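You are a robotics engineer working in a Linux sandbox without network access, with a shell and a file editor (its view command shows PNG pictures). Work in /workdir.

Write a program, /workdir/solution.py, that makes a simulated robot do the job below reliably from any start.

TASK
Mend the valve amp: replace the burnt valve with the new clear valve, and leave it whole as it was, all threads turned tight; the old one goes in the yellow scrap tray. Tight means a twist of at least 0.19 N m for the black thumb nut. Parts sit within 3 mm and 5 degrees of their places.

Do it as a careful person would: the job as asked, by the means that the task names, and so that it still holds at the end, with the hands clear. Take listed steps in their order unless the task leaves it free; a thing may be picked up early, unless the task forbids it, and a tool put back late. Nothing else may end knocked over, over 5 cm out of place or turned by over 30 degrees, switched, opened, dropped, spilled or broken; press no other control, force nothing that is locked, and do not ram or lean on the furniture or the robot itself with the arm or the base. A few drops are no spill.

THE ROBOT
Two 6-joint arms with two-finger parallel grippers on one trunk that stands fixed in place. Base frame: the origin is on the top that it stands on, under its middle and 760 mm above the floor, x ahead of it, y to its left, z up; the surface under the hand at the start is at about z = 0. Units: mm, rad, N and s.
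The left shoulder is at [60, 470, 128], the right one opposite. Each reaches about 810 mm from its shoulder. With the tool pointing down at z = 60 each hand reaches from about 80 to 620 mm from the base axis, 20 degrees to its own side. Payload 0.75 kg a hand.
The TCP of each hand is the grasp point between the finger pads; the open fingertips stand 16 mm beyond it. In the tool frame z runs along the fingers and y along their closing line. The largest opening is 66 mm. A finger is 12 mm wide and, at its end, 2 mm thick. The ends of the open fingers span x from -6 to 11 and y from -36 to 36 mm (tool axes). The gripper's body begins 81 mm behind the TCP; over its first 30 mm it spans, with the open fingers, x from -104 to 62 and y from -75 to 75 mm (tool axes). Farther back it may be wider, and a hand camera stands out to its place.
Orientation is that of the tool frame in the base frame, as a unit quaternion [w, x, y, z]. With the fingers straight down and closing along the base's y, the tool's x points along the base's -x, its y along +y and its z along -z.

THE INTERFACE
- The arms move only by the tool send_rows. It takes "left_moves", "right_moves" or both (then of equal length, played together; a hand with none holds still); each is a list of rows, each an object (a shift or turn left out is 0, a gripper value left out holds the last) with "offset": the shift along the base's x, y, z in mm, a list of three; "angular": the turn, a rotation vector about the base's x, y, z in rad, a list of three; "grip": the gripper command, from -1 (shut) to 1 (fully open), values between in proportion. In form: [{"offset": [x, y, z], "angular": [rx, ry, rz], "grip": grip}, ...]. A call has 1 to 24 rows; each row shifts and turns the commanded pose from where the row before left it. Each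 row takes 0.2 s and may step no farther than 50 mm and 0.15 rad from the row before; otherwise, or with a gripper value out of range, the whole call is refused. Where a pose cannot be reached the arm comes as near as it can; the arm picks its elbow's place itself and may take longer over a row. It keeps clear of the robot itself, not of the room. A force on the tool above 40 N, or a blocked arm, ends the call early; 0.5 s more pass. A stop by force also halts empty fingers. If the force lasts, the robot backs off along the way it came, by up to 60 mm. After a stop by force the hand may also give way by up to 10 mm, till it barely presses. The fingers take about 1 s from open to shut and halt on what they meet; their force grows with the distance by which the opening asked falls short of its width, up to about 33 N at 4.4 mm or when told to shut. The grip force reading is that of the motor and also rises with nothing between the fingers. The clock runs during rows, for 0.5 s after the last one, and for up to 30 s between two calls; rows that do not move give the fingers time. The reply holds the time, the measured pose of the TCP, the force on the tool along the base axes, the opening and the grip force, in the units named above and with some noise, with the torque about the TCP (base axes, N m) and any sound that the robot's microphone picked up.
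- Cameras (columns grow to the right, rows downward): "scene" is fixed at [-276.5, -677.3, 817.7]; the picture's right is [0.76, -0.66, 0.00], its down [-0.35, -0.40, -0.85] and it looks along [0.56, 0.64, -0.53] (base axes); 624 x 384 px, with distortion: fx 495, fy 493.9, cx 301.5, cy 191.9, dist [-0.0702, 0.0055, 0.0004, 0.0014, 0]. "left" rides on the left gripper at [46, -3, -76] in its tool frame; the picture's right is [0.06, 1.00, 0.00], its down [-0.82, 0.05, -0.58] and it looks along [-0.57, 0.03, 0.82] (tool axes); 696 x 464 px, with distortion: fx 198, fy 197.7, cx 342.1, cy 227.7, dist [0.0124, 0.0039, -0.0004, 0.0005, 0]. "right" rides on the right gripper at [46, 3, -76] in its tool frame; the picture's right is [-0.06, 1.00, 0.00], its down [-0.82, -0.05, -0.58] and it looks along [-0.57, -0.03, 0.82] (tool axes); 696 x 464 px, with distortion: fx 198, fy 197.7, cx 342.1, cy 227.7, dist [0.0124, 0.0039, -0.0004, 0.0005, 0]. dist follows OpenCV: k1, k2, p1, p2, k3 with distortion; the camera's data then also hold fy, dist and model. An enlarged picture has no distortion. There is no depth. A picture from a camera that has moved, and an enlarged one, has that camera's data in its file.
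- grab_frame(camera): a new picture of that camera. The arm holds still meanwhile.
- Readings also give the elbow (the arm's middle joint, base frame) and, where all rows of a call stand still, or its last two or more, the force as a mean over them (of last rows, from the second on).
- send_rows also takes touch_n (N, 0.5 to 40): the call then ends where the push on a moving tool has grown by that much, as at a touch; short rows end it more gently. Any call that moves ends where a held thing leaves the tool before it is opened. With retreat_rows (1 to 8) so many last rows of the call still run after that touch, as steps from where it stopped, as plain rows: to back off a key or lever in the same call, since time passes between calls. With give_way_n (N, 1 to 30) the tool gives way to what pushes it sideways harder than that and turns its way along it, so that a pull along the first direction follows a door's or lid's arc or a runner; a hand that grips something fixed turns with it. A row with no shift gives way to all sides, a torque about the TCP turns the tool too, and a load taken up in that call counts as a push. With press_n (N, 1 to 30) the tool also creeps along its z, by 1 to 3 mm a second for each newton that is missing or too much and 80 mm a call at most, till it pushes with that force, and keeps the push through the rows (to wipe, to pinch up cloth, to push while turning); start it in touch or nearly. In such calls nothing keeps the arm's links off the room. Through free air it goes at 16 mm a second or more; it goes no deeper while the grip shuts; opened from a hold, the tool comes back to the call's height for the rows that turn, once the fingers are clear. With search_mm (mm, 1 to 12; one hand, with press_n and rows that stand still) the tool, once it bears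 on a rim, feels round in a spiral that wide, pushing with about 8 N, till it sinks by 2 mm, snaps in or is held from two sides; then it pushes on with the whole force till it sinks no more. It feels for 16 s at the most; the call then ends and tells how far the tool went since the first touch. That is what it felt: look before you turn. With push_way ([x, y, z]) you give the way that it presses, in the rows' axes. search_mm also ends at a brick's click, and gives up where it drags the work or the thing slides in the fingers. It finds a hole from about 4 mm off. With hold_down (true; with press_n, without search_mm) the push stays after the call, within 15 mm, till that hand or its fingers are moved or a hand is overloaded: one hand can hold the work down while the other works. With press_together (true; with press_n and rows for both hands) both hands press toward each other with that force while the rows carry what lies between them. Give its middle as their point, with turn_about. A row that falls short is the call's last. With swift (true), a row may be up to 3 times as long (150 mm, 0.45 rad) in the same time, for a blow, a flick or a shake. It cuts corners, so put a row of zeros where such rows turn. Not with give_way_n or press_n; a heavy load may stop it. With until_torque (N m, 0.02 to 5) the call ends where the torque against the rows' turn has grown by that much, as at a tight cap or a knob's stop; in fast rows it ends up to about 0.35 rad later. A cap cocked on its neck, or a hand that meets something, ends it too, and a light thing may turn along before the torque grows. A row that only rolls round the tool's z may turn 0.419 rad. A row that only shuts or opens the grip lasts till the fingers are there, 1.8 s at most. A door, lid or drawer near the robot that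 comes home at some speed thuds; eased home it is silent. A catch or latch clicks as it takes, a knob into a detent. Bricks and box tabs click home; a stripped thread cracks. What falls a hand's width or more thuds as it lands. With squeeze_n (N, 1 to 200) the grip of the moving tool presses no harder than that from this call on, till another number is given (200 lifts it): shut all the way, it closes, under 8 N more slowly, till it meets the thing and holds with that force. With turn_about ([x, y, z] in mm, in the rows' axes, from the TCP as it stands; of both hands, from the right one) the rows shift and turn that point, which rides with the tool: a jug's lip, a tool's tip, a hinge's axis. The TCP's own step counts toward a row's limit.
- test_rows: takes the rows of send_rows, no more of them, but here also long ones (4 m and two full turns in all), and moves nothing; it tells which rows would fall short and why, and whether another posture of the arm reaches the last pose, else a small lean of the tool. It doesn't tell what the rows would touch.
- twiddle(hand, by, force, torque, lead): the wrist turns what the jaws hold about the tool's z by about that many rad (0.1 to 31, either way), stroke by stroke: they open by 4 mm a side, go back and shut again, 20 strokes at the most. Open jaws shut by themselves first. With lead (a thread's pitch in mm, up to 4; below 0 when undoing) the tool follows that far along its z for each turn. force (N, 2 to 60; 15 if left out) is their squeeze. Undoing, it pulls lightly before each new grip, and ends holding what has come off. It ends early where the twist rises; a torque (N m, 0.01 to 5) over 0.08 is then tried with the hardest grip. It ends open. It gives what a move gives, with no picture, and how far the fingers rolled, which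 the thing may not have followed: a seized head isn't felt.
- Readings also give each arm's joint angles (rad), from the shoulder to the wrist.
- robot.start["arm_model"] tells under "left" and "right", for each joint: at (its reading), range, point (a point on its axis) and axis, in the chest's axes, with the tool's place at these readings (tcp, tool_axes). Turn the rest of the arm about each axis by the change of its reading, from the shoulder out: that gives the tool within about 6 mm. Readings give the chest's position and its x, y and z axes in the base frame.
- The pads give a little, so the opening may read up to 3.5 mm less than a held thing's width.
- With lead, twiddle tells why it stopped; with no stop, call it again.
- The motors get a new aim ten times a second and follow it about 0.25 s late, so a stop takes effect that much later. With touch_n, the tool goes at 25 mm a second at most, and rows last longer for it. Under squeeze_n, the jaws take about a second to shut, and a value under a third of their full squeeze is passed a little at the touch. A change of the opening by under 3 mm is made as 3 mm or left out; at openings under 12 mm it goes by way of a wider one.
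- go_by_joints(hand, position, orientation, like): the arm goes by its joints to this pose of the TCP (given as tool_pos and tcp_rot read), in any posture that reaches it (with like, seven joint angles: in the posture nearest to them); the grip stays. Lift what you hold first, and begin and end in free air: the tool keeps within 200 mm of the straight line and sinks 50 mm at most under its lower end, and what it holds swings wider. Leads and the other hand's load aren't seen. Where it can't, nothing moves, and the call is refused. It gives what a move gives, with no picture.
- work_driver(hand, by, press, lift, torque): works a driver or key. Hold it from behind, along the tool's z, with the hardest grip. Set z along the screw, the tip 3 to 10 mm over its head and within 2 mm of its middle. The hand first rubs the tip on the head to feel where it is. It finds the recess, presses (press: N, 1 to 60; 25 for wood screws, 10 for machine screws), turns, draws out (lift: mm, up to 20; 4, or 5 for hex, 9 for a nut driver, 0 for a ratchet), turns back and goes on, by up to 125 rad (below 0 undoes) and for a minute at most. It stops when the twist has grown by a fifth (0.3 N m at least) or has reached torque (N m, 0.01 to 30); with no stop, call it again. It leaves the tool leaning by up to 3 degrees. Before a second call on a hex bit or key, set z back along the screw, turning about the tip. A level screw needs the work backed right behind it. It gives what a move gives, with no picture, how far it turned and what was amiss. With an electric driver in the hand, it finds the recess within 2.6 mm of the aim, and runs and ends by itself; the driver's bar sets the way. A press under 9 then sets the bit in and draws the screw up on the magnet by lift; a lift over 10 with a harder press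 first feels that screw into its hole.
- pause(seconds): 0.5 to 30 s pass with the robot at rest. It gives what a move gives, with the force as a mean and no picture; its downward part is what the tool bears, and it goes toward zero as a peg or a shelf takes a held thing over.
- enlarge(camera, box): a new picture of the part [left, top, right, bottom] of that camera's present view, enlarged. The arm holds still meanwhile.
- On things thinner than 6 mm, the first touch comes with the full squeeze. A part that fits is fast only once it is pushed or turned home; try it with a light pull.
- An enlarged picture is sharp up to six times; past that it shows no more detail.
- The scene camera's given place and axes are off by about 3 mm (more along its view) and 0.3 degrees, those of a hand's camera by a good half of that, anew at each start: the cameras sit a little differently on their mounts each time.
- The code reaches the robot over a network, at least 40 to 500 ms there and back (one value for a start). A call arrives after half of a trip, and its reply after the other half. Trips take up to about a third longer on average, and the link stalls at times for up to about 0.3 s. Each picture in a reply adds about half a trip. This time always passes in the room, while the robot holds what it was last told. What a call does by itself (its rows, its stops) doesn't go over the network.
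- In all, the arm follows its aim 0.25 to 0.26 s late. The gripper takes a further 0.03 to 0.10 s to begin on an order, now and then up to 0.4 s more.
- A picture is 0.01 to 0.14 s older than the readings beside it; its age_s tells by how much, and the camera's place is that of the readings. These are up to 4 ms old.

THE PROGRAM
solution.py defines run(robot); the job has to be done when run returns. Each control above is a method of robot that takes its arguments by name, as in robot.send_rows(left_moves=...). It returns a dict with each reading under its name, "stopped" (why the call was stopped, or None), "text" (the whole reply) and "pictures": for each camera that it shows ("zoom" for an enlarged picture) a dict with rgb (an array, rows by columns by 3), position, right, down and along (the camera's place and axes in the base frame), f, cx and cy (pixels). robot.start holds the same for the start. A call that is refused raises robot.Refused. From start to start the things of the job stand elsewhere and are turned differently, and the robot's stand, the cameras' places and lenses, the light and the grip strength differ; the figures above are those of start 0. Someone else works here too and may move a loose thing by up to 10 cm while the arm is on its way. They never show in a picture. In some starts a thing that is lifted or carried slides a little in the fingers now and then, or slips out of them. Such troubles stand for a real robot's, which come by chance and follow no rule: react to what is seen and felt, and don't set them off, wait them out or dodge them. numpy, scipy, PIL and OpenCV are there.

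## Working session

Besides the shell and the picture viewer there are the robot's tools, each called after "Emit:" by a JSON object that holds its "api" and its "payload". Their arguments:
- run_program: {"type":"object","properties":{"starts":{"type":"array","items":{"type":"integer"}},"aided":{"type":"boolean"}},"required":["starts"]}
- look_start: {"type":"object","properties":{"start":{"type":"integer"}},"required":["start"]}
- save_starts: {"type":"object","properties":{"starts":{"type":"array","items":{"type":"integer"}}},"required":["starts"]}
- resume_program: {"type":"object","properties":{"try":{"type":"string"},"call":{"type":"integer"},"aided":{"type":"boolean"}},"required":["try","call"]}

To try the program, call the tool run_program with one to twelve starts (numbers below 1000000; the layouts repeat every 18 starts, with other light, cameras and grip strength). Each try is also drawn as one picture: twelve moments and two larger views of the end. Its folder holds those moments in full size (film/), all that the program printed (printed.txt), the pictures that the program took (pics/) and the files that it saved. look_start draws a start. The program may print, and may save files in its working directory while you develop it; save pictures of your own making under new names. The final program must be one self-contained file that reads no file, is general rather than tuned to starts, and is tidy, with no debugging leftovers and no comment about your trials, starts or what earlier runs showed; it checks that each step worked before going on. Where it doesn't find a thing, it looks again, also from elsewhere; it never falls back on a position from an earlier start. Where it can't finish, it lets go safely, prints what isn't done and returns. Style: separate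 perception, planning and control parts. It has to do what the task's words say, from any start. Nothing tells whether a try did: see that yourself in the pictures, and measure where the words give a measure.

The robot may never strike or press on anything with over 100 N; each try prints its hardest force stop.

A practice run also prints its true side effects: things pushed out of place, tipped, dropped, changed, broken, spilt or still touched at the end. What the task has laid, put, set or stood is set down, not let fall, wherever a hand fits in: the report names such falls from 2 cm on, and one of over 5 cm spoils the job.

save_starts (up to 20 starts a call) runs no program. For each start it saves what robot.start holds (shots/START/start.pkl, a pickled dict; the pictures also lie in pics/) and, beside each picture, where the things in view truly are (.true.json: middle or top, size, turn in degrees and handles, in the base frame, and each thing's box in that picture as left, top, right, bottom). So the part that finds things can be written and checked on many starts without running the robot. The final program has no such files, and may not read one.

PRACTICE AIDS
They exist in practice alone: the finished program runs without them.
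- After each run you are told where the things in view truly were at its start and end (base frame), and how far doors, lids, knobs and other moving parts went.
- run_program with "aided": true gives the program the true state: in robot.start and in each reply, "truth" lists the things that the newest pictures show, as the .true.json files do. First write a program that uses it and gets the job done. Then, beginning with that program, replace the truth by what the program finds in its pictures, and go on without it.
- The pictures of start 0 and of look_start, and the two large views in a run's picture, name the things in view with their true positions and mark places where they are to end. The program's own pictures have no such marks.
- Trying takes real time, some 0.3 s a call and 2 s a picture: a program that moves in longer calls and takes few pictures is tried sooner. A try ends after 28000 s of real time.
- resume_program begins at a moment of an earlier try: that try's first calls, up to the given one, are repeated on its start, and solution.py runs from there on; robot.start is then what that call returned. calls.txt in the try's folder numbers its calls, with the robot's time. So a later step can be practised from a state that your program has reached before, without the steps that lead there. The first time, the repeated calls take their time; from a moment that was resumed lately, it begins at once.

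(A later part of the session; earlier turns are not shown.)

Emit:
{"api": "run_program", "payload": {"starts": [9,10,11,12,13,14,15,16,17,40], "aided": true}}

```text
start 9: the program ran to its end; ended at 788 s after 508 calls; force stops 0; side effects: none; picture: runs/031_start9/film.png
truly, at the start (base frame, mm): red valve amp middle [258.0, 150.0, 88.0], turned -90.0 degrees; steel valve guard middle [240.0, 150.0, 146.0], turned -90.0 degrees; clear valve middle [240.0, 186.0, 103.0], turned -90.0 degrees; clear valve middle [220.0, -35.0, 54.0], turned -90.0 degrees; black thumb nut middle [240.0, 242.0, 158.0], turned -90.0 degrees; black thumb nut middle [240.0, 58.0, 158.0], turned -90.0 degrees; burnt valve middle [240.0, 114.0, 103.0], turned -90.0 degrees; amp scrap top [309.0, -82.0, 15.0], turned -90.0 degrees; valve amp leaflet middle [464.0, 356.0, 133.0], turned -90.0 degrees; music box lid middle [268.0, -630.0, 80.0], turned to -0.0 degrees (shut 0.0, open 100.0); coffee mill crank middle [490.0, -383.0, 101.0], turned to 0.0 degrees (shut 0.0, open 360.0); coffee bean jar middle [470.0, -470.0, 50.0], turned -90.0 degrees; coffee pot middle [270.0, -263.0, 45.0], turned 90.0 degrees; music box crank middle [280.0, -657.0, 40.0], turned to 0.0 degrees (shut 0.0, open 360.0); music box middle [270.0, -630.0, 38.0], turned -90.0 degrees; coffee mill middle [503.0, -290.0, 118.0], turned -90.0 degrees
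truly, at the end (base frame, mm): red valve amp middle [258.0, 150.0, 88.0], turned -90.0 degrees; steel valve guard middle [240.0, 149.0, 145.0], turned -90.0 degrees; clear valve middle [240.0, 186.0, 103.0], turned -90.0 degrees; clear valve middle [240.0, 114.0, 103.0], turned -90.0 degrees; black thumb nut middle [240.0, 242.0, 158.0], turned -155.0 degrees; black thumb nut middle [240.0, 58.0, 158.0], turned -129.0 degrees; burnt valve middle [312.0, -69.0, 31.0], turned 156.0 degrees; amp scrap top [309.0, -81.0, 15.0], turned -90.0 degrees; music box lid middle [268.0, -630.0, 80.0], turned to -0.0 degrees (shut 0.0, open 100.0); coffee mill crank middle [490.0, -383.0, 101.0], turned to 0.0 degrees (shut 0.0, open 360.0); repair work board middle [265.0, 150.0, 13.0], turned -90.0 degrees; coffee bean jar middle [470.0, -470.0, 50.0], turned -90.0 degrees; valve amp leaflet middle [464.0, 356.0, 133.0], turned -90.0 degrees; coffee pot middle [270.0, -263.0, 45.0], turned 90.0 degrees; music box crank middle [280.0, -657.0, 40.0], turned to 0.0 degrees (shut 0.0, open 360.0); music box middle [270.0, -630.0, 38.0], turned -90.0 degrees
truly, parts that move: music box lid turns from 0 (shut) to 100 (open) degrees: -0 at the start, -0 to -0 on the way, -0 at the end; coffee mill crank turns from 0 (shut) to 360 (open) degrees: 0 at the start, 0 to 0 on the way, 0 at the end; music box crank turns from 0 (shut) to 360 (open) degrees: 0 at the start, 0 to 0 on the way, 0 at the end; soda stand head slides from 0 (shut) to 150 (open) mm: 0 at the start, 0 to 0 on the way, 0 at the end; soda siphon stand gas button slides from 0 (shut) to 6 (open) mm: -0 at the start, -0 to -0 on the way, -0 at the end
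The amp is mended.

start 10: the program ran to its end; ended at 310 s after 162 calls; force stops 0; side effects: amp guard is still touched; picture: runs/031_start10/film.png
truly, at the start (base frame, mm): red valve amp middle [258.0, 150.0, 88.0], turned -90.0 degrees; steel valve guard middle [240.0, 150.0, 146.0], turned -90.0 degrees; clear valve middle [240.0, 186.0, 103.0], turned -90.0 degrees; clear valve middle [220.0, -35.0, 54.0], turned -90.0 degrees; black thumb nut middle [240.0, 242.0, 158.0], turned -90.0 degrees; black thumb nut middle [240.0, 58.0, 158.0], turned -90.0 degrees; burnt valve middle [240.0, 114.0, 103.0], turned -90.0 degrees; amp scrap top [309.0, -82.0, 15.0], turned -90.0 degrees; valve amp leaflet middle [464.0, 356.0, 133.0], turned -90.0 degrees; music box lid middle [268.0, -630.0, 80.0], turned to -0.0 degrees (shut 0.0, open 100.0); coffee mill crank middle [490.0, -383.0, 101.0], turned to 0.0 degrees (shut 0.0, open 360.0); coffee bean jar middle [470.0, -470.0, 50.0], turned -90.0 degrees; music box crank middle [280.0, -657.0, 40.0], turned to 0.0 degrees (shut 0.0, open 360.0); music box middle [270.0, -630.0, 38.0], turned -90.0 degrees; coffee pot middle [270.0, -263.0, 45.0], turned 90.0 degrees; tea glass middle [450.0, -620.0, 43.0], turned 90.0 degrees
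truly, at the end (base frame, mm): red valve amp middle [258.0, 150.0, 88.0], turned -90.0 degrees; steel valve guard middle [239.0, 151.0, 179.0], turned -90.0 degrees; clear valve middle [240.0, 186.0, 103.0], turned -90.0 degrees; clear valve middle [220.0, -35.0, 54.0], turned -90.0 degrees; black thumb nut middle [269.0, 411.0, 17.0], turned -126.0 degrees; black thumb nut middle [230.0, 415.0, 17.0], turned -100.0 degrees; burnt valve middle [240.0, 114.0, 103.0], turned -90.0 degrees; amp scrap top [309.0, -82.0, 15.0], turned -90.0 degrees; repair work board middle [265.0, 150.0, 13.0], turned -90.0 degrees; music box lid middle [268.0, -630.0, 80.0], turned to -0.0 degrees (shut 0.0, open 100.0); yellow scrap tray middle [309.0, -82.0, 22.0], turned -90.0 degrees; coffee mill crank middle [490.0, -383.0, 101.0], turned to 0.0 degrees (shut 0.0, open 360.0); valve amp leaflet middle [464.0, 356.0, 133.0], turned -90.0 degrees; coffee bean jar middle [470.0, -470.0, 50.0], turned -90.0 degrees; music box crank middle [280.0, -657.0, 40.0], turned to 0.0 degrees (shut 0.0, open 360.0); music box middle [270.0, -630.0, 38.0], turned -90.0 degrees
truly, parts that move: music box lid turns from 0 (shut) to 100 (open) degrees: -0 at the start, -0 to -0 on the way, -0 at the end; coffee mill crank turns from 0 (shut) to 360 (open) degrees: 0 at the start, 0 to 0 on the way, 0 at the end; music box crank turns from 0 (shut) to 360 (open) degrees: 0 at the start, 0 to 0 on the way, 0 at the end; soda stand head slides from 0 (shut) to 150 (open) mm: 0 at the start, 0 to 0 on the way, 0 at the end; soda siphon stand gas button slides from 0 (shut) to 6 (open) mm: -0 at the start, -0 to -0 on the way, -0 at the end
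Stopped: there is no free place for the guard. Not done: take off the guard; tell which valve is burnt; pull the burnt valve; lay the burnt valve in the scrap tray; plug in the new valve; put the guard back; screw the first thumb nut tight; screw the second thumb nut tight; take the hand away.

start 11: the program ran to its end; ended at 732 s after 476 calls; force stops 0; side effects: none; picture: runs/031_start11/film.png
truly, at the start (base frame, mm): red valve amp middle [258.0, 150.0, 88.0], turned -90.0 degrees; steel valve guard middle [240.0, 150.0, 146.0], turned -90.0 degrees; clear valve middle [240.0, 186.0, 103.0], turned -90.0 degrees; clear valve middle [220.0, -35.0, 54.0], turned -90.0 degrees; black thumb nut middle [240.0, 242.0, 158.0], turned -90.0 degrees; black thumb nut middle [240.0, 58.0, 158.0], turned -90.0 degrees; burnt valve middle [240.0, 114.0, 103.0], turned -90.0 degrees; amp scrap top [309.0, -82.0, 15.0], turned -90.0 degrees; valve amp leaflet middle [464.0, 356.0, 133.0], turned -90.0 degrees; music box lid middle [268.0, -630.0, 80.0], turned to -0.0 degrees (shut 0.0, open 100.0); coffee mill crank middle [490.0, -383.0, 101.0], turned to 0.0 degrees (shut 0.0, open 360.0); coffee bean jar middle [470.0, -470.0, 50.0], turned -90.0 degrees; coffee pot middle [270.0, -263.0, 45.0], turned 90.0 degrees; music box crank middle [280.0, -657.0, 40.0], turned to 0.0 degrees (shut 0.0, open 360.0); music box middle [270.0, -630.0, 38.0], turned -90.0 degrees; tea glass middle [450.0, -620.0, 43.0], turned 90.0 degrees
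truly, at the end (base frame, mm): red valve amp middle [258.0, 150.0, 88.0], turned -90.0 degrees; steel valve guard middle [241.0, 150.0, 145.0], turned -90.0 degrees; clear valve middle [240.0, 186.0, 103.0], turned -90.0 degrees; clear valve middle [240.0, 114.0, 103.0], turned -90.0 degrees; black thumb nut middle [240.0, 242.0, 158.0], turned -161.0 degrees; black thumb nut middle [240.0, 58.0, 158.0], turned -138.0 degrees; burnt valve middle [309.0, -70.0, 30.0], turned -173.0 degrees; amp scrap top [309.0, -82.0, 15.0], turned -90.0 degrees; music box lid middle [268.0, -630.0, 80.0], turned to -0.0 degrees (shut 0.0, open 100.0); coffee mill crank middle [490.0, -383.0, 101.0], turned to 0.0 degrees (shut 0.0, open 360.0); repair work board middle [265.0, 150.0, 13.0], turned -90.0 degrees; valve amp leaflet middle [464.0, 356.0, 133.0], turned -90.0 degrees; coffee bean jar middle [470.0, -470.0, 50.0], turned -90.0 degrees; coffee pot middle [270.0, -263.0, 45.0], turned 90.0 degrees; music box crank middle [280.0, -657.0, 40.0], turned to 0.0 degrees (shut 0.0, open 360.0); music box middle [270.0, -630.0, 38.0], turned -90.0 degrees
truly, parts that move: music box lid turns from 0 (shut) to 100 (open) degrees: -0 at the start, -0 to -0 on the way, -0 at the end; coffee mill crank turns from 0 (shut) to 360 (open) degrees: 0 at the start, 0 to 0 on the way, 0 at the end; music box crank turns from 0 (shut) to 360 (open) degrees: 0 at the start, 0 to 0 on the way, 0 at the end; soda stand head slides from 0 (shut) to 150 (open) mm: 0 at the start, 0 to 0 on the way, 0 at the end; soda siphon stand gas button slides from 0 (shut) to 6 (open) mm: -0 at the start, -0 to -0 on the way, -0 at the end
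The amp is mended.

start 12: the program ran to its end; ended at 737 s after 475 calls; force stops 0; side effects: none; picture: runs/031_start12/film.png
truly, at the start (base frame, mm): red valve amp middle [258.0, 150.0, 88.0], turned -90.0 degrees; steel valve guard middle [240.0, 150.0, 146.0], turned -90.0 degrees; clear valve middle [240.0, 186.0, 103.0], turned -90.0 degrees; clear valve middle [220.0, -35.0, 54.0], turned -90.0 degrees; black thumb nut middle [240.0, 242.0, 158.0], turned -90.0 degrees; black thumb nut middle [240.0, 58.0, 158.0], turned -90.0 degrees; burnt valve middle [240.0, 114.0, 103.0], turned -90.0 degrees; amp scrap top [309.0, -82.0, 15.0], turned -90.0 degrees; valve amp leaflet middle [464.0, 356.0, 133.0], turned -90.0 degrees; music box lid middle [268.0, -630.0, 80.0], turned to -0.0 degrees (shut 0.0, open 100.0); coffee mill crank middle [490.0, -383.0, 101.0], turned to 0.0 degrees (shut 0.0, open 360.0); coffee bean jar middle [470.0, -470.0, 50.0], turned -90.0 degrees; music box crank middle [280.0, -657.0, 40.0], turned to 0.0 degrees (shut 0.0, open 360.0); music box middle [270.0, -630.0, 38.0], turned -90.0 degrees; coffee pot middle [270.0, -263.0, 45.0], turned 90.0 degrees; tea glass middle [450.0, -620.0, 43.0], turned 90.0 degrees
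truly, at the end (base frame, mm): red valve amp middle [258.0, 151.0, 88.0], turned -90.0 degrees; steel valve guard middle [240.0, 150.0, 145.0], turned -91.0 degrees; clear valve middle [240.0, 187.0, 103.0], turned -90.0 degrees; clear valve middle [240.0, 115.0, 103.0], turned -89.0 degrees; black thumb nut middle [240.0, 243.0, 158.0], turned -160.0 degrees; black thumb nut middle [240.0, 59.0, 158.0], turned -153.0 degrees; burnt valve middle [309.0, -70.0, 31.0], turned -172.0 degrees; amp scrap top [309.0, -82.0, 15.0], turned -90.0 degrees; music box lid middle [268.0, -630.0, 80.0], turned to -0.0 degrees (shut 0.0, open 100.0); coffee mill crank middle [490.0, -383.0, 101.0], turned to 0.0 degrees (shut 0.0, open 360.0); repair work board middle [265.0, 150.0, 13.0], turned -90.0 degrees; valve amp leaflet middle [464.0, 356.0, 133.0], turned -90.0 degrees; coffee bean jar middle [470.0, -470.0, 50.0], turned -90.0 degrees; music box crank middle [280.0, -657.0, 40.0], turned to 0.0 degrees (shut 0.0, open 360.0); music box middle [270.0, -630.0, 38.0], turned -90.0 degrees; coffee pot middle [270.0, -263.0, 45.0], turned 90.0 degrees
truly, parts that move: music box lid turns from 0 (shut) to 100 (open) degrees: -0 at the start, -0 to -0 on the way, -0 at the end; coffee mill crank turns from 0 (shut) to 360 (open) degrees: 0 at the start, 0 to 0 on the way, 0 at the end; music box crank turns from 0 (shut) to 360 (open) degrees: 0 at the start, 0 to 0 on the way, 0 at the end; soda stand head slides from 0 (shut) to 150 (open) mm: 0 at the start, 0 to 0 on the way, 0 at the end; soda siphon stand gas button slides from 0 (shut) to 6 (open) mm: -0 at the start, -0 to -0 on the way, -0 at the end
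The amp is mended.

start 13: the program ran to its end; ended at 621 s after 474 calls; force stops 0; side effects: none; picture: runs/031_start13/film.png
truly, at the start (base frame, mm): red valve amp middle [258.0, 150.0, 88.0], turned -90.0 degrees; steel valve guard middle [240.0, 150.0, 146.0], turned -90.0 degrees; clear valve middle [240.0, 186.0, 103.0], turned -90.0 degrees; clear valve middle [220.0, -35.0, 54.0], turned -90.0 degrees; black thumb nut middle [240.0, 242.0, 158.0], turned -90.0 degrees; black thumb nut middle [240.0, 58.0, 158.0], turned -90.0 degrees; burnt valve middle [240.0, 114.0, 103.0], turned -90.0 degrees; amp scrap top [309.0, -82.0, 15.0], turned -90.0 degrees; valve amp leaflet middle [464.0, 356.0, 133.0], turned -90.0 degrees; music box lid middle [268.0, -630.0, 80.0], turned to -0.0 degrees (shut 0.0, open 100.0); coffee mill crank middle [490.0, -383.0, 101.0], turned to 0.0 degrees (shut 0.0, open 360.0); coffee bean jar middle [470.0, -470.0, 50.0], turned -90.0 degrees; music box crank middle [280.0, -657.0, 40.0], turned to 0.0 degrees (shut 0.0, open 360.0); music box middle [270.0, -630.0, 38.0], turned -90.0 degrees; coffee pot middle [270.0, -263.0, 45.0], turned 90.0 degrees; tea glass middle [450.0, -620.0, 43.0], turned 90.0 degrees
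truly, at the end (base frame, mm): red valve amp middle [257.0, 150.0, 88.0], turned -90.0 degrees; steel valve guard middle [239.0, 151.0, 145.0], turned -90.0 degrees; clear valve middle [239.0, 186.0, 103.0], turned -90.0 degrees; clear valve middle [239.0, 114.0, 103.0], turned -89.0 degrees; black thumb nut middle [239.0, 242.0, 158.0], turned -168.0 degrees; black thumb nut middle [239.0, 58.0, 158.0], turned -131.0 degrees; burnt valve middle [311.0, -73.0, 31.0], turned -172.0 degrees; amp scrap top [309.0, -82.0, 15.0], turned -90.0 degrees; music box lid middle [268.0, -630.0, 80.0], turned to -0.0 degrees (shut 0.0, open 100.0); coffee mill crank middle [490.0, -383.0, 101.0], turned to 0.0 degrees (shut 0.0, open 360.0); repair work board middle [265.0, 150.0, 13.0], turned -90.0 degrees; valve amp leaflet middle [464.0, 356.0, 133.0], turned -90.0 degrees; coffee bean jar middle [470.0, -470.0, 50.0], turned -90.0 degrees; music box crank middle [280.0, -657.0, 40.0], turned to 0.0 degrees (shut 0.0, open 360.0); music box middle [270.0, -630.0, 38.0], turned -90.0 degrees; coffee pot middle [270.0, -263.0, 45.0], turned 90.0 degrees
truly, parts that move: music box lid turns from 0 (shut) to 100 (open) degrees: -0 at the start, -0 to -0 on the way, -0 at the end; coffee mill crank turns from 0 (shut) to 360 (open) degrees: 0 at the start, 0 to 0 on the way, 0 at the end; music box crank turns from 0 (shut) to 360 (open) degrees: 0 at the start, 0 to 0 on the way, 0 at the end; soda stand head slides from 0 (shut) to 150 (open) mm: 0 at the start, 0 to 0 on the way, 0 at the end; soda siphon stand gas button slides from 0 (shut) to 6 (open) mm: -0 at the start, -0 to -0 on the way, -0 at the end
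The amp is mended.

start 14: the program ran to its end; ended at 423 s after 286 calls; force stops 0; side effects: none; picture: runs/031_start14/film.png
truly, at the start (base frame, mm): red valve amp middle [258.0, 150.0, 88.0], turned -90.0 degrees; steel valve guard middle [240.0, 150.0, 146.0], turned -90.0 degrees; clear valve middle [240.0, 186.0, 103.0], turned -90.0 degrees; clear valve middle [220.0, -35.0, 54.0], turned -90.0 degrees; black thumb nut middle [240.0, 242.0, 158.0], turned -90.0 degrees; black thumb nut middle [240.0, 58.0, 158.0], turned -90.0 degrees; burnt valve middle [240.0, 114.0, 103.0], turned -90.0 degrees; amp scrap top [309.0, -82.0, 15.0], turned -90.0 degrees; valve amp leaflet middle [464.0, 356.0, 133.0], turned -90.0 degrees; music box lid middle [268.0, -630.0, 80.0], turned to -0.0 degrees (shut 0.0, open 100.0); coffee mill crank middle [490.0, -383.0, 101.0], turned to 0.0 degrees (shut 0.0, open 360.0); coffee bean jar middle [470.0, -470.0, 50.0], turned -90.0 degrees; coffee pot middle [270.0, -263.0, 45.0], turned 90.0 degrees; music box crank middle [280.0, -657.0, 40.0], turned to 0.0 degrees (shut 0.0, open 360.0); music box middle [270.0, -630.0, 38.0], turned -90.0 degrees; tea glass middle [450.0, -620.0, 43.0], turned 90.0 degrees
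truly, at the end (base frame, mm): red valve amp middle [258.0, 150.0, 88.0], turned -90.0 degrees; steel valve guard middle [241.0, 150.0, 146.0], turned -90.0 degrees; clear valve middle [240.0, 186.0, 103.0], turned -90.0 degrees; clear valve middle [240.0, 114.0, 103.0], turned -90.0 degrees; black thumb nut middle [260.0, 415.0, 17.0], turned -118.0 degrees; burnt valve middle [311.0, -84.0, 30.0], turned -173.0 degrees; amp scrap top [310.0, -85.0, 15.0], turned -90.0 degrees; valve amp leaflet middle [464.0, 356.0, 133.0], turned -90.0 degrees; repair work board middle [265.0, 150.0, 13.0], turned -90.0 degrees; music box lid middle [268.0, -630.0, 80.0], turned to -0.0 degrees (shut 0.0, open 100.0); coffee mill crank middle [490.0, -383.0, 101.0], turned to 0.0 degrees (shut 0.0, open 360.0); candle snuffer middle [277.0, 763.0, 23.0], turned -92.0 degrees; coffee bean jar middle [470.0, -470.0, 50.0], turned -90.0 degrees; coffee pot middle [270.0, -263.0, 45.0], turned 90.0 degrees; music box crank middle [280.0, -657.0, 40.0], turned to 0.0 degrees (shut 0.0, open 360.0); music box middle [270.0, -630.0, 38.0], turned -90.0 degrees
truly, parts that move: music box lid turns from 0 (shut) to 100 (open) degrees: -0 at the start, -0 to -0 on the way, -0 at the end; coffee mill crank turns from 0 (shut) to 360 (open) degrees: 0 at the start, 0 to 0 on the way, 0 at the end; music box crank turns from 0 (shut) to 360 (open) degrees: 0 at the start, 0 to 0 on the way, 0 at the end; soda stand head slides from 0 (shut) to 150 (open) mm: 0 at the start, 0 to 0 on the way, 0 at the end; soda siphon stand gas button slides from 0 (shut) to 6 (open) mm: -0 at the start, -0 to -0 on the way, -0 at the end
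Stopped: the thumb nut is not where it was. Not done: screw the first thumb nut tight; screw the second thumb nut tight; take the hand away.

start 15: the program ran to its end; ended at 657 s after 504 calls; force stops 0; side effects: none; picture: runs/031_start15/film.png
truly, at the start (base frame, mm): red valve amp middle [258.0, 150.0, 88.0], turned -90.0 degrees; steel valve guard middle [240.0, 150.0, 146.0], turned -90.0 degrees; clear valve middle [240.0, 186.0, 103.0], turned -90.0 degrees; clear valve middle [220.0, -35.0, 54.0], turned -90.0 degrees; black thumb nut middle [240.0, 242.0, 158.0], turned -90.0 degrees; black thumb nut middle [240.0, 58.0, 158.0], turned -90.0 degrees; burnt valve middle [240.0, 114.0, 103.0], turned -90.0 degrees; amp scrap top [309.0, -82.0, 15.0], turned -90.0 degrees; music box lid middle [268.0, -630.0, 80.0], turned to -0.0 degrees (shut 0.0, open 100.0); coffee mill crank middle [490.0, -383.0, 101.0], turned to 0.0 degrees (shut 0.0, open 360.0); coffee bean jar middle [470.0, -470.0, 50.0], turned -90.0 degrees; music box crank middle [280.0, -657.0, 40.0], turned to 0.0 degrees (shut 0.0, open 360.0); music box middle [270.0, -630.0, 38.0], turned -90.0 degrees; coffee pot middle [270.0, -263.0, 45.0], turned 90.0 degrees; valve amp leaflet middle [464.0, 356.0, 133.0], turned -90.0 degrees; tea glass middle [450.0, -620.0, 43.0], turned 90.0 degrees
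truly, at the end (base frame, mm): red valve amp middle [258.0, 150.0, 88.0], turned -90.0 degrees; steel valve guard middle [240.0, 150.0, 145.0], turned -90.0 degrees; clear valve middle [240.0, 186.0, 103.0], turned -90.0 degrees; clear valve middle [240.0, 114.0, 103.0], turned -90.0 degrees; black thumb nut middle [240.0, 242.0, 158.0], turned -161.0 degrees; black thumb nut middle [240.0, 58.0, 158.0], turned -131.0 degrees; burnt valve middle [310.0, -73.0, 31.0], turned -173.0 degrees; amp scrap top [310.0, -84.0, 15.0], turned -90.0 degrees; music box lid middle [268.0, -630.0, 80.0], turned to -0.0 degrees (shut 0.0, open 100.0); coffee mill crank middle [490.0, -383.0, 101.0], turned to 0.0 degrees (shut 0.0, open 360.0); repair work board middle [265.0, 150.0, 13.0], turned -90.0 degrees; valve amp leaflet middle [464.0, 356.0, 133.0], turned -90.0 degrees; coffee bean jar middle [470.0, -470.0, 50.0], turned -90.0 degrees; music box crank middle [280.0, -657.0, 40.0], turned to 0.0 degrees (shut 0.0, open 360.0); music box middle [270.0, -630.0, 38.0], turned -90.0 degrees; coffee pot middle [270.0, -263.0, 45.0], turned 90.0 degrees
truly, parts that move: music box lid turns from 0 (shut) to 100 (open) degrees: -0 at the start, -0 to -0 on the way, -0 at the end; coffee mill crank turns from 0 (shut) to 360 (open) degrees: 0 at the start, 0 to 0 on the way, 0 at the end; music box crank turns from 0 (shut) to 360 (open) degrees: 0 at the start, 0 to 0 on the way, 0 at the end; soda stand head slides from 0 (shut) to 150 (open) mm: 0 at the start, 0 to 0 on the way, 0 at the end; soda siphon stand gas button slides from 0 (shut) to 6 (open) mm: -0 at the start, -0 to -0 on the way, -0 at the end
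The amp is mended.

start 16: the program ran to its end; ended at 721 s after 498 calls; force stops 0; side effects: none; picture: runs/031_start16/film.png
truly, at the start (base frame, mm): red valve amp middle [258.0, 150.0, 88.0], turned -90.0 degrees; steel valve guard middle [240.0, 150.0, 146.0], turned -90.0 degrees; clear valve middle [240.0, 186.0, 103.0], turned -90.0 degrees; clear valve middle [220.0, -35.0, 54.0], turned -90.0 degrees; black thumb nut middle [240.0, 242.0, 158.0], turned -90.0 degrees; black thumb nut middle [240.0, 58.0, 158.0], turned -90.0 degrees; burnt valve middle [240.0, 114.0, 103.0], turned -90.0 degrees; amp scrap top [309.0, -82.0, 15.0], turned -90.0 degrees; music box lid middle [268.0, -630.0, 80.0], turned to -0.0 degrees (shut 0.0, open 100.0); coffee mill crank middle [490.0, -383.0, 101.0], turned to 0.0 degrees (shut 0.0, open 360.0); valve amp leaflet middle [464.0, 356.0, 133.0], turned -90.0 degrees; coffee bean jar middle [470.0, -470.0, 50.0], turned -90.0 degrees; music box crank middle [280.0, -657.0, 40.0], turned to 0.0 degrees (shut 0.0, open 360.0); music box middle [270.0, -630.0, 38.0], turned -90.0 degrees; coffee pot middle [270.0, -263.0, 45.0], turned 90.0 degrees; soda stand head middle [530.0, 70.0, 385.0], slid to 0.0 (shut 0.0, open 150.0)
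truly, at the end (base frame, mm): red valve amp middle [257.0, 150.0, 88.0], turned -90.0 degrees; steel valve guard middle [239.0, 150.0, 145.0], turned -90.0 degrees; clear valve middle [240.0, 186.0, 103.0], turned -90.0 degrees; clear valve middle [239.0, 114.0, 103.0], turned -87.0 degrees; black thumb nut middle [240.0, 242.0, 158.0], turned -163.0 degrees; black thumb nut middle [239.0, 58.0, 158.0], turned -131.0 degrees; burnt valve middle [309.0, -71.0, 31.0], turned -172.0 degrees; amp scrap top [309.0, -82.0, 15.0], turned -90.0 degrees; music box lid middle [268.0, -630.0, 80.0], turned to -0.0 degrees (shut 0.0, open 100.0); coffee mill crank middle [490.0, -383.0, 101.0], turned to 0.0 degrees (shut 0.0, open 360.0); repair work board middle [265.0, 150.0, 13.0], turned -90.0 degrees; coffee bean jar middle [470.0, -470.0, 50.0], turned -90.0 degrees; valve amp leaflet middle [464.0, 356.0, 133.0], turned -90.0 degrees; music box crank middle [280.0, -657.0, 40.0], turned to 0.0 degrees (shut 0.0, open 360.0); music box middle [270.0, -630.0, 38.0], turned -90.0 degrees; coffee pot middle [270.0, -263.0, 45.0], turned 90.0 degrees
truly, parts that move: music box lid turns from 0 (shut) to 100 (open) degrees: -0 at the start, -0 to -0 on the way, -0 at the end; coffee mill crank turns from 0 (shut) to 360 (open) degrees: 0 at the start, 0 to 0 on the way, 0 at the end; music box crank turns from 0 (shut) to 360 (open) degrees: 0 at the start, 0 to 0 on the way, 0 at the end; soda stand head slides from 0 (shut) to 150 (open) mm: 0 at the start, 0 to 0 on the way, 0 at the end; soda siphon stand gas button slides from 0 (shut) to 6 (open) mm: -0 at the start, -0 to -0 on the way, -0 at the end
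The amp is mended.

start 17: the program ran to its end; ended at 363 s after 269 calls; force stops 0; side effects: none; picture: runs/031_start17/film.png
truly, at the start (base frame, mm): red valve amp middle [258.0, 150.0, 88.0], turned -90.0 degrees; steel valve guard middle [240.0, 150.0, 146.0], turned -90.0 degrees; clear valve middle [240.0, 186.0, 103.0], turned -90.0 degrees; clear valve middle [220.0, -35.0, 54.0], turned -90.0 degrees; black thumb nut middle [240.0, 242.0, 158.0], turned -90.0 degrees; black thumb nut middle [240.0, 58.0, 158.0], turned -90.0 degrees; burnt valve middle [240.0, 114.0, 103.0], turned -90.0 degrees; amp scrap top [309.0, -82.0, 15.0], turned -90.0 degrees; music box lid middle [268.0, -630.0, 80.0], turned to -0.0 degrees (shut 0.0, open 100.0); coffee mill crank middle [490.0, -383.0, 101.0], turned to 0.0 degrees (shut 0.0, open 360.0); coffee bean jar middle [470.0, -470.0, 50.0], turned -90.0 degrees; music box crank middle [280.0, -657.0, 40.0], turned to 0.0 degrees (shut 0.0, open 360.0); music box middle [270.0, -630.0, 38.0], turned -90.0 degrees; coffee pot middle [270.0, -263.0, 45.0], turned 90.0 degrees; valve amp leaflet middle [464.0, 356.0, 133.0], turned -90.0 degrees; tea glass middle [450.0, -620.0, 43.0], turned 90.0 degrees
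truly, at the end (base frame, mm): red valve amp middle [258.0, 150.0, 88.0], turned -90.0 degrees; steel valve guard middle [267.0, 340.0, 18.0], turned -3.0 degrees; clear valve middle [240.0, 186.0, 103.0], turned -90.0 degrees; clear valve middle [240.0, 114.0, 103.0], turned -90.0 degrees; black thumb nut middle [269.0, 416.0, 17.0], turned -124.0 degrees; black thumb nut middle [231.0, 415.0, 17.0], turned -86.0 degrees; burnt valve middle [307.0, -70.0, 31.0], turned -173.0 degrees; amp scrap top [309.0, -82.0, 15.0], turned -90.0 degrees; valve amp leaflet middle [464.0, 356.0, 133.0], turned -90.0 degrees; repair work board middle [265.0, 150.0, 13.0], turned -90.0 degrees; music box lid middle [268.0, -630.0, 80.0], turned to -0.0 degrees (shut 0.0, open 100.0); coffee mill crank middle [490.0, -383.0, 101.0], turned to 0.0 degrees (shut 0.0, open 360.0); coffee bean jar middle [470.0, -470.0, 50.0], turned -90.0 degrees; music box crank middle [280.0, -657.0, 40.0], turned to 0.0 degrees (shut 0.0, open 360.0); music box middle [270.0, -630.0, 38.0], turned -90.0 degrees; coffee pot middle [270.0, -263.0, 45.0], turned 90.0 degrees
truly, parts that move: music box lid turns from 0 (shut) to 100 (open) degrees: -0 at the start, -0 to -0 on the way, -0 at the end; coffee mill crank turns from 0 (shut) to 360 (open) degrees: 0 at the start, 0 to 0 on the way, 0 at the end; music box crank turns from 0 (shut) to 360 (open) degrees: 0 at the start, 0 to 0 on the way, 0 at the end; soda stand head slides from 0 (shut) to 150 (open) mm: 0 at the start, 0 to 0 on the way, 0 at the end; soda siphon stand gas button slides from 0 (shut) to 6 (open) mm: -0 at the start, -0 to -0 on the way, -0 at the end
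Stopped: the arm met something on its way. Not done: put the guard back; screw the first thumb nut tight; screw the second thumb nut tight; take the hand away.

start 40: the program ran to its end; ended at 646 s after 466 calls; force stops 0; side effects: none; picture: runs/031_start40/film.png
truly, at the start (base frame, mm): red valve amp middle [258.0, 150.0, 88.0], turned -90.0 degrees; steel valve guard middle [240.0, 150.0, 146.0], turned -90.0 degrees; clear valve middle [240.0, 186.0, 103.0], turned -90.0 degrees; clear valve middle [220.0, -35.0, 54.0], turned -90.0 degrees; black thumb nut middle [240.0, 242.0, 158.0], turned -90.0 degrees; black thumb nut middle [240.0, 58.0, 158.0], turned -90.0 degrees; burnt valve middle [240.0, 114.0, 103.0], turned -90.0 degrees; amp scrap top [309.0, -82.0, 15.0], turned -90.0 degrees; valve amp leaflet middle [464.0, 356.0, 133.0], turned -90.0 degrees; music box lid middle [268.0, -630.0, 80.0], turned to -0.0 degrees (shut 0.0, open 100.0); coffee mill crank middle [490.0, -383.0, 101.0], turned to 0.0 degrees (shut 0.0, open 360.0); coffee bean jar middle [470.0, -470.0, 50.0], turned -90.0 degrees; coffee pot middle [270.0, -263.0, 45.0], turned 90.0 degrees; music box crank middle [280.0, -657.0, 40.0], turned to 0.0 degrees (shut 0.0, open 360.0); music box middle [270.0, -630.0, 38.0], turned -90.0 degrees; coffee mill middle [503.0, -290.0, 118.0], turned -90.0 degrees
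truly, at the end (base frame, mm): red valve amp middle [258.0, 150.0, 88.0], turned -90.0 degrees; steel valve guard middle [241.0, 150.0, 145.0], turned -90.0 degrees; clear valve middle [240.0, 186.0, 103.0], turned -90.0 degrees; clear valve middle [240.0, 114.0, 103.0], turned -89.0 degrees; black thumb nut middle [240.0, 242.0, 158.0], turned -171.0 degrees; black thumb nut middle [240.0, 58.0, 158.0], turned -129.0 degrees; burnt valve middle [310.0, -71.0, 31.0], turned -173.0 degrees; amp scrap top [309.0, -82.0, 15.0], turned -90.0 degrees; music box lid middle [268.0, -630.0, 80.0], turned to -0.0 degrees (shut 0.0, open 100.0); coffee mill crank middle [490.0, -383.0, 101.0], turned to 0.0 degrees (shut 0.0, open 360.0); repair work board middle [265.0, 150.0, 13.0], turned -90.0 degrees; coffee bean jar middle [470.0, -470.0, 50.0], turned -90.0 degrees; valve amp leaflet middle [464.0, 356.0, 133.0], turned -90.0 degrees; coffee pot middle [270.0, -263.0, 45.0], turned 90.0 degrees; music box crank middle [280.0, -657.0, 40.0], turned to 0.0 degrees (shut 0.0, open 360.0); music box middle [270.0, -630.0, 38.0], turned -90.0 degrees
truly, parts that move: music box lid turns from 0 (shut) to 100 (open) degrees: -0 at the start, -0 to -0 on the way, -0 at the end; coffee mill crank turns from 0 (shut) to 360 (open) degrees: 0 at the start, 0 to 0 on the way, 0 at the end; music box crank turns from 0 (shut) to 360 (open) degrees: 0 at the start, 0 to 0 on the way, 0 at the end; soda stand head slides from 0 (shut) to 150 (open) mm: 0 at the start, 0 to 0 on the way, 0 at the end; soda siphon stand gas button slides from 0 (shut) to 6 (open) mm: -0 at the start, -0 to -0 on the way, -0 at the end
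The amp is mended.
```

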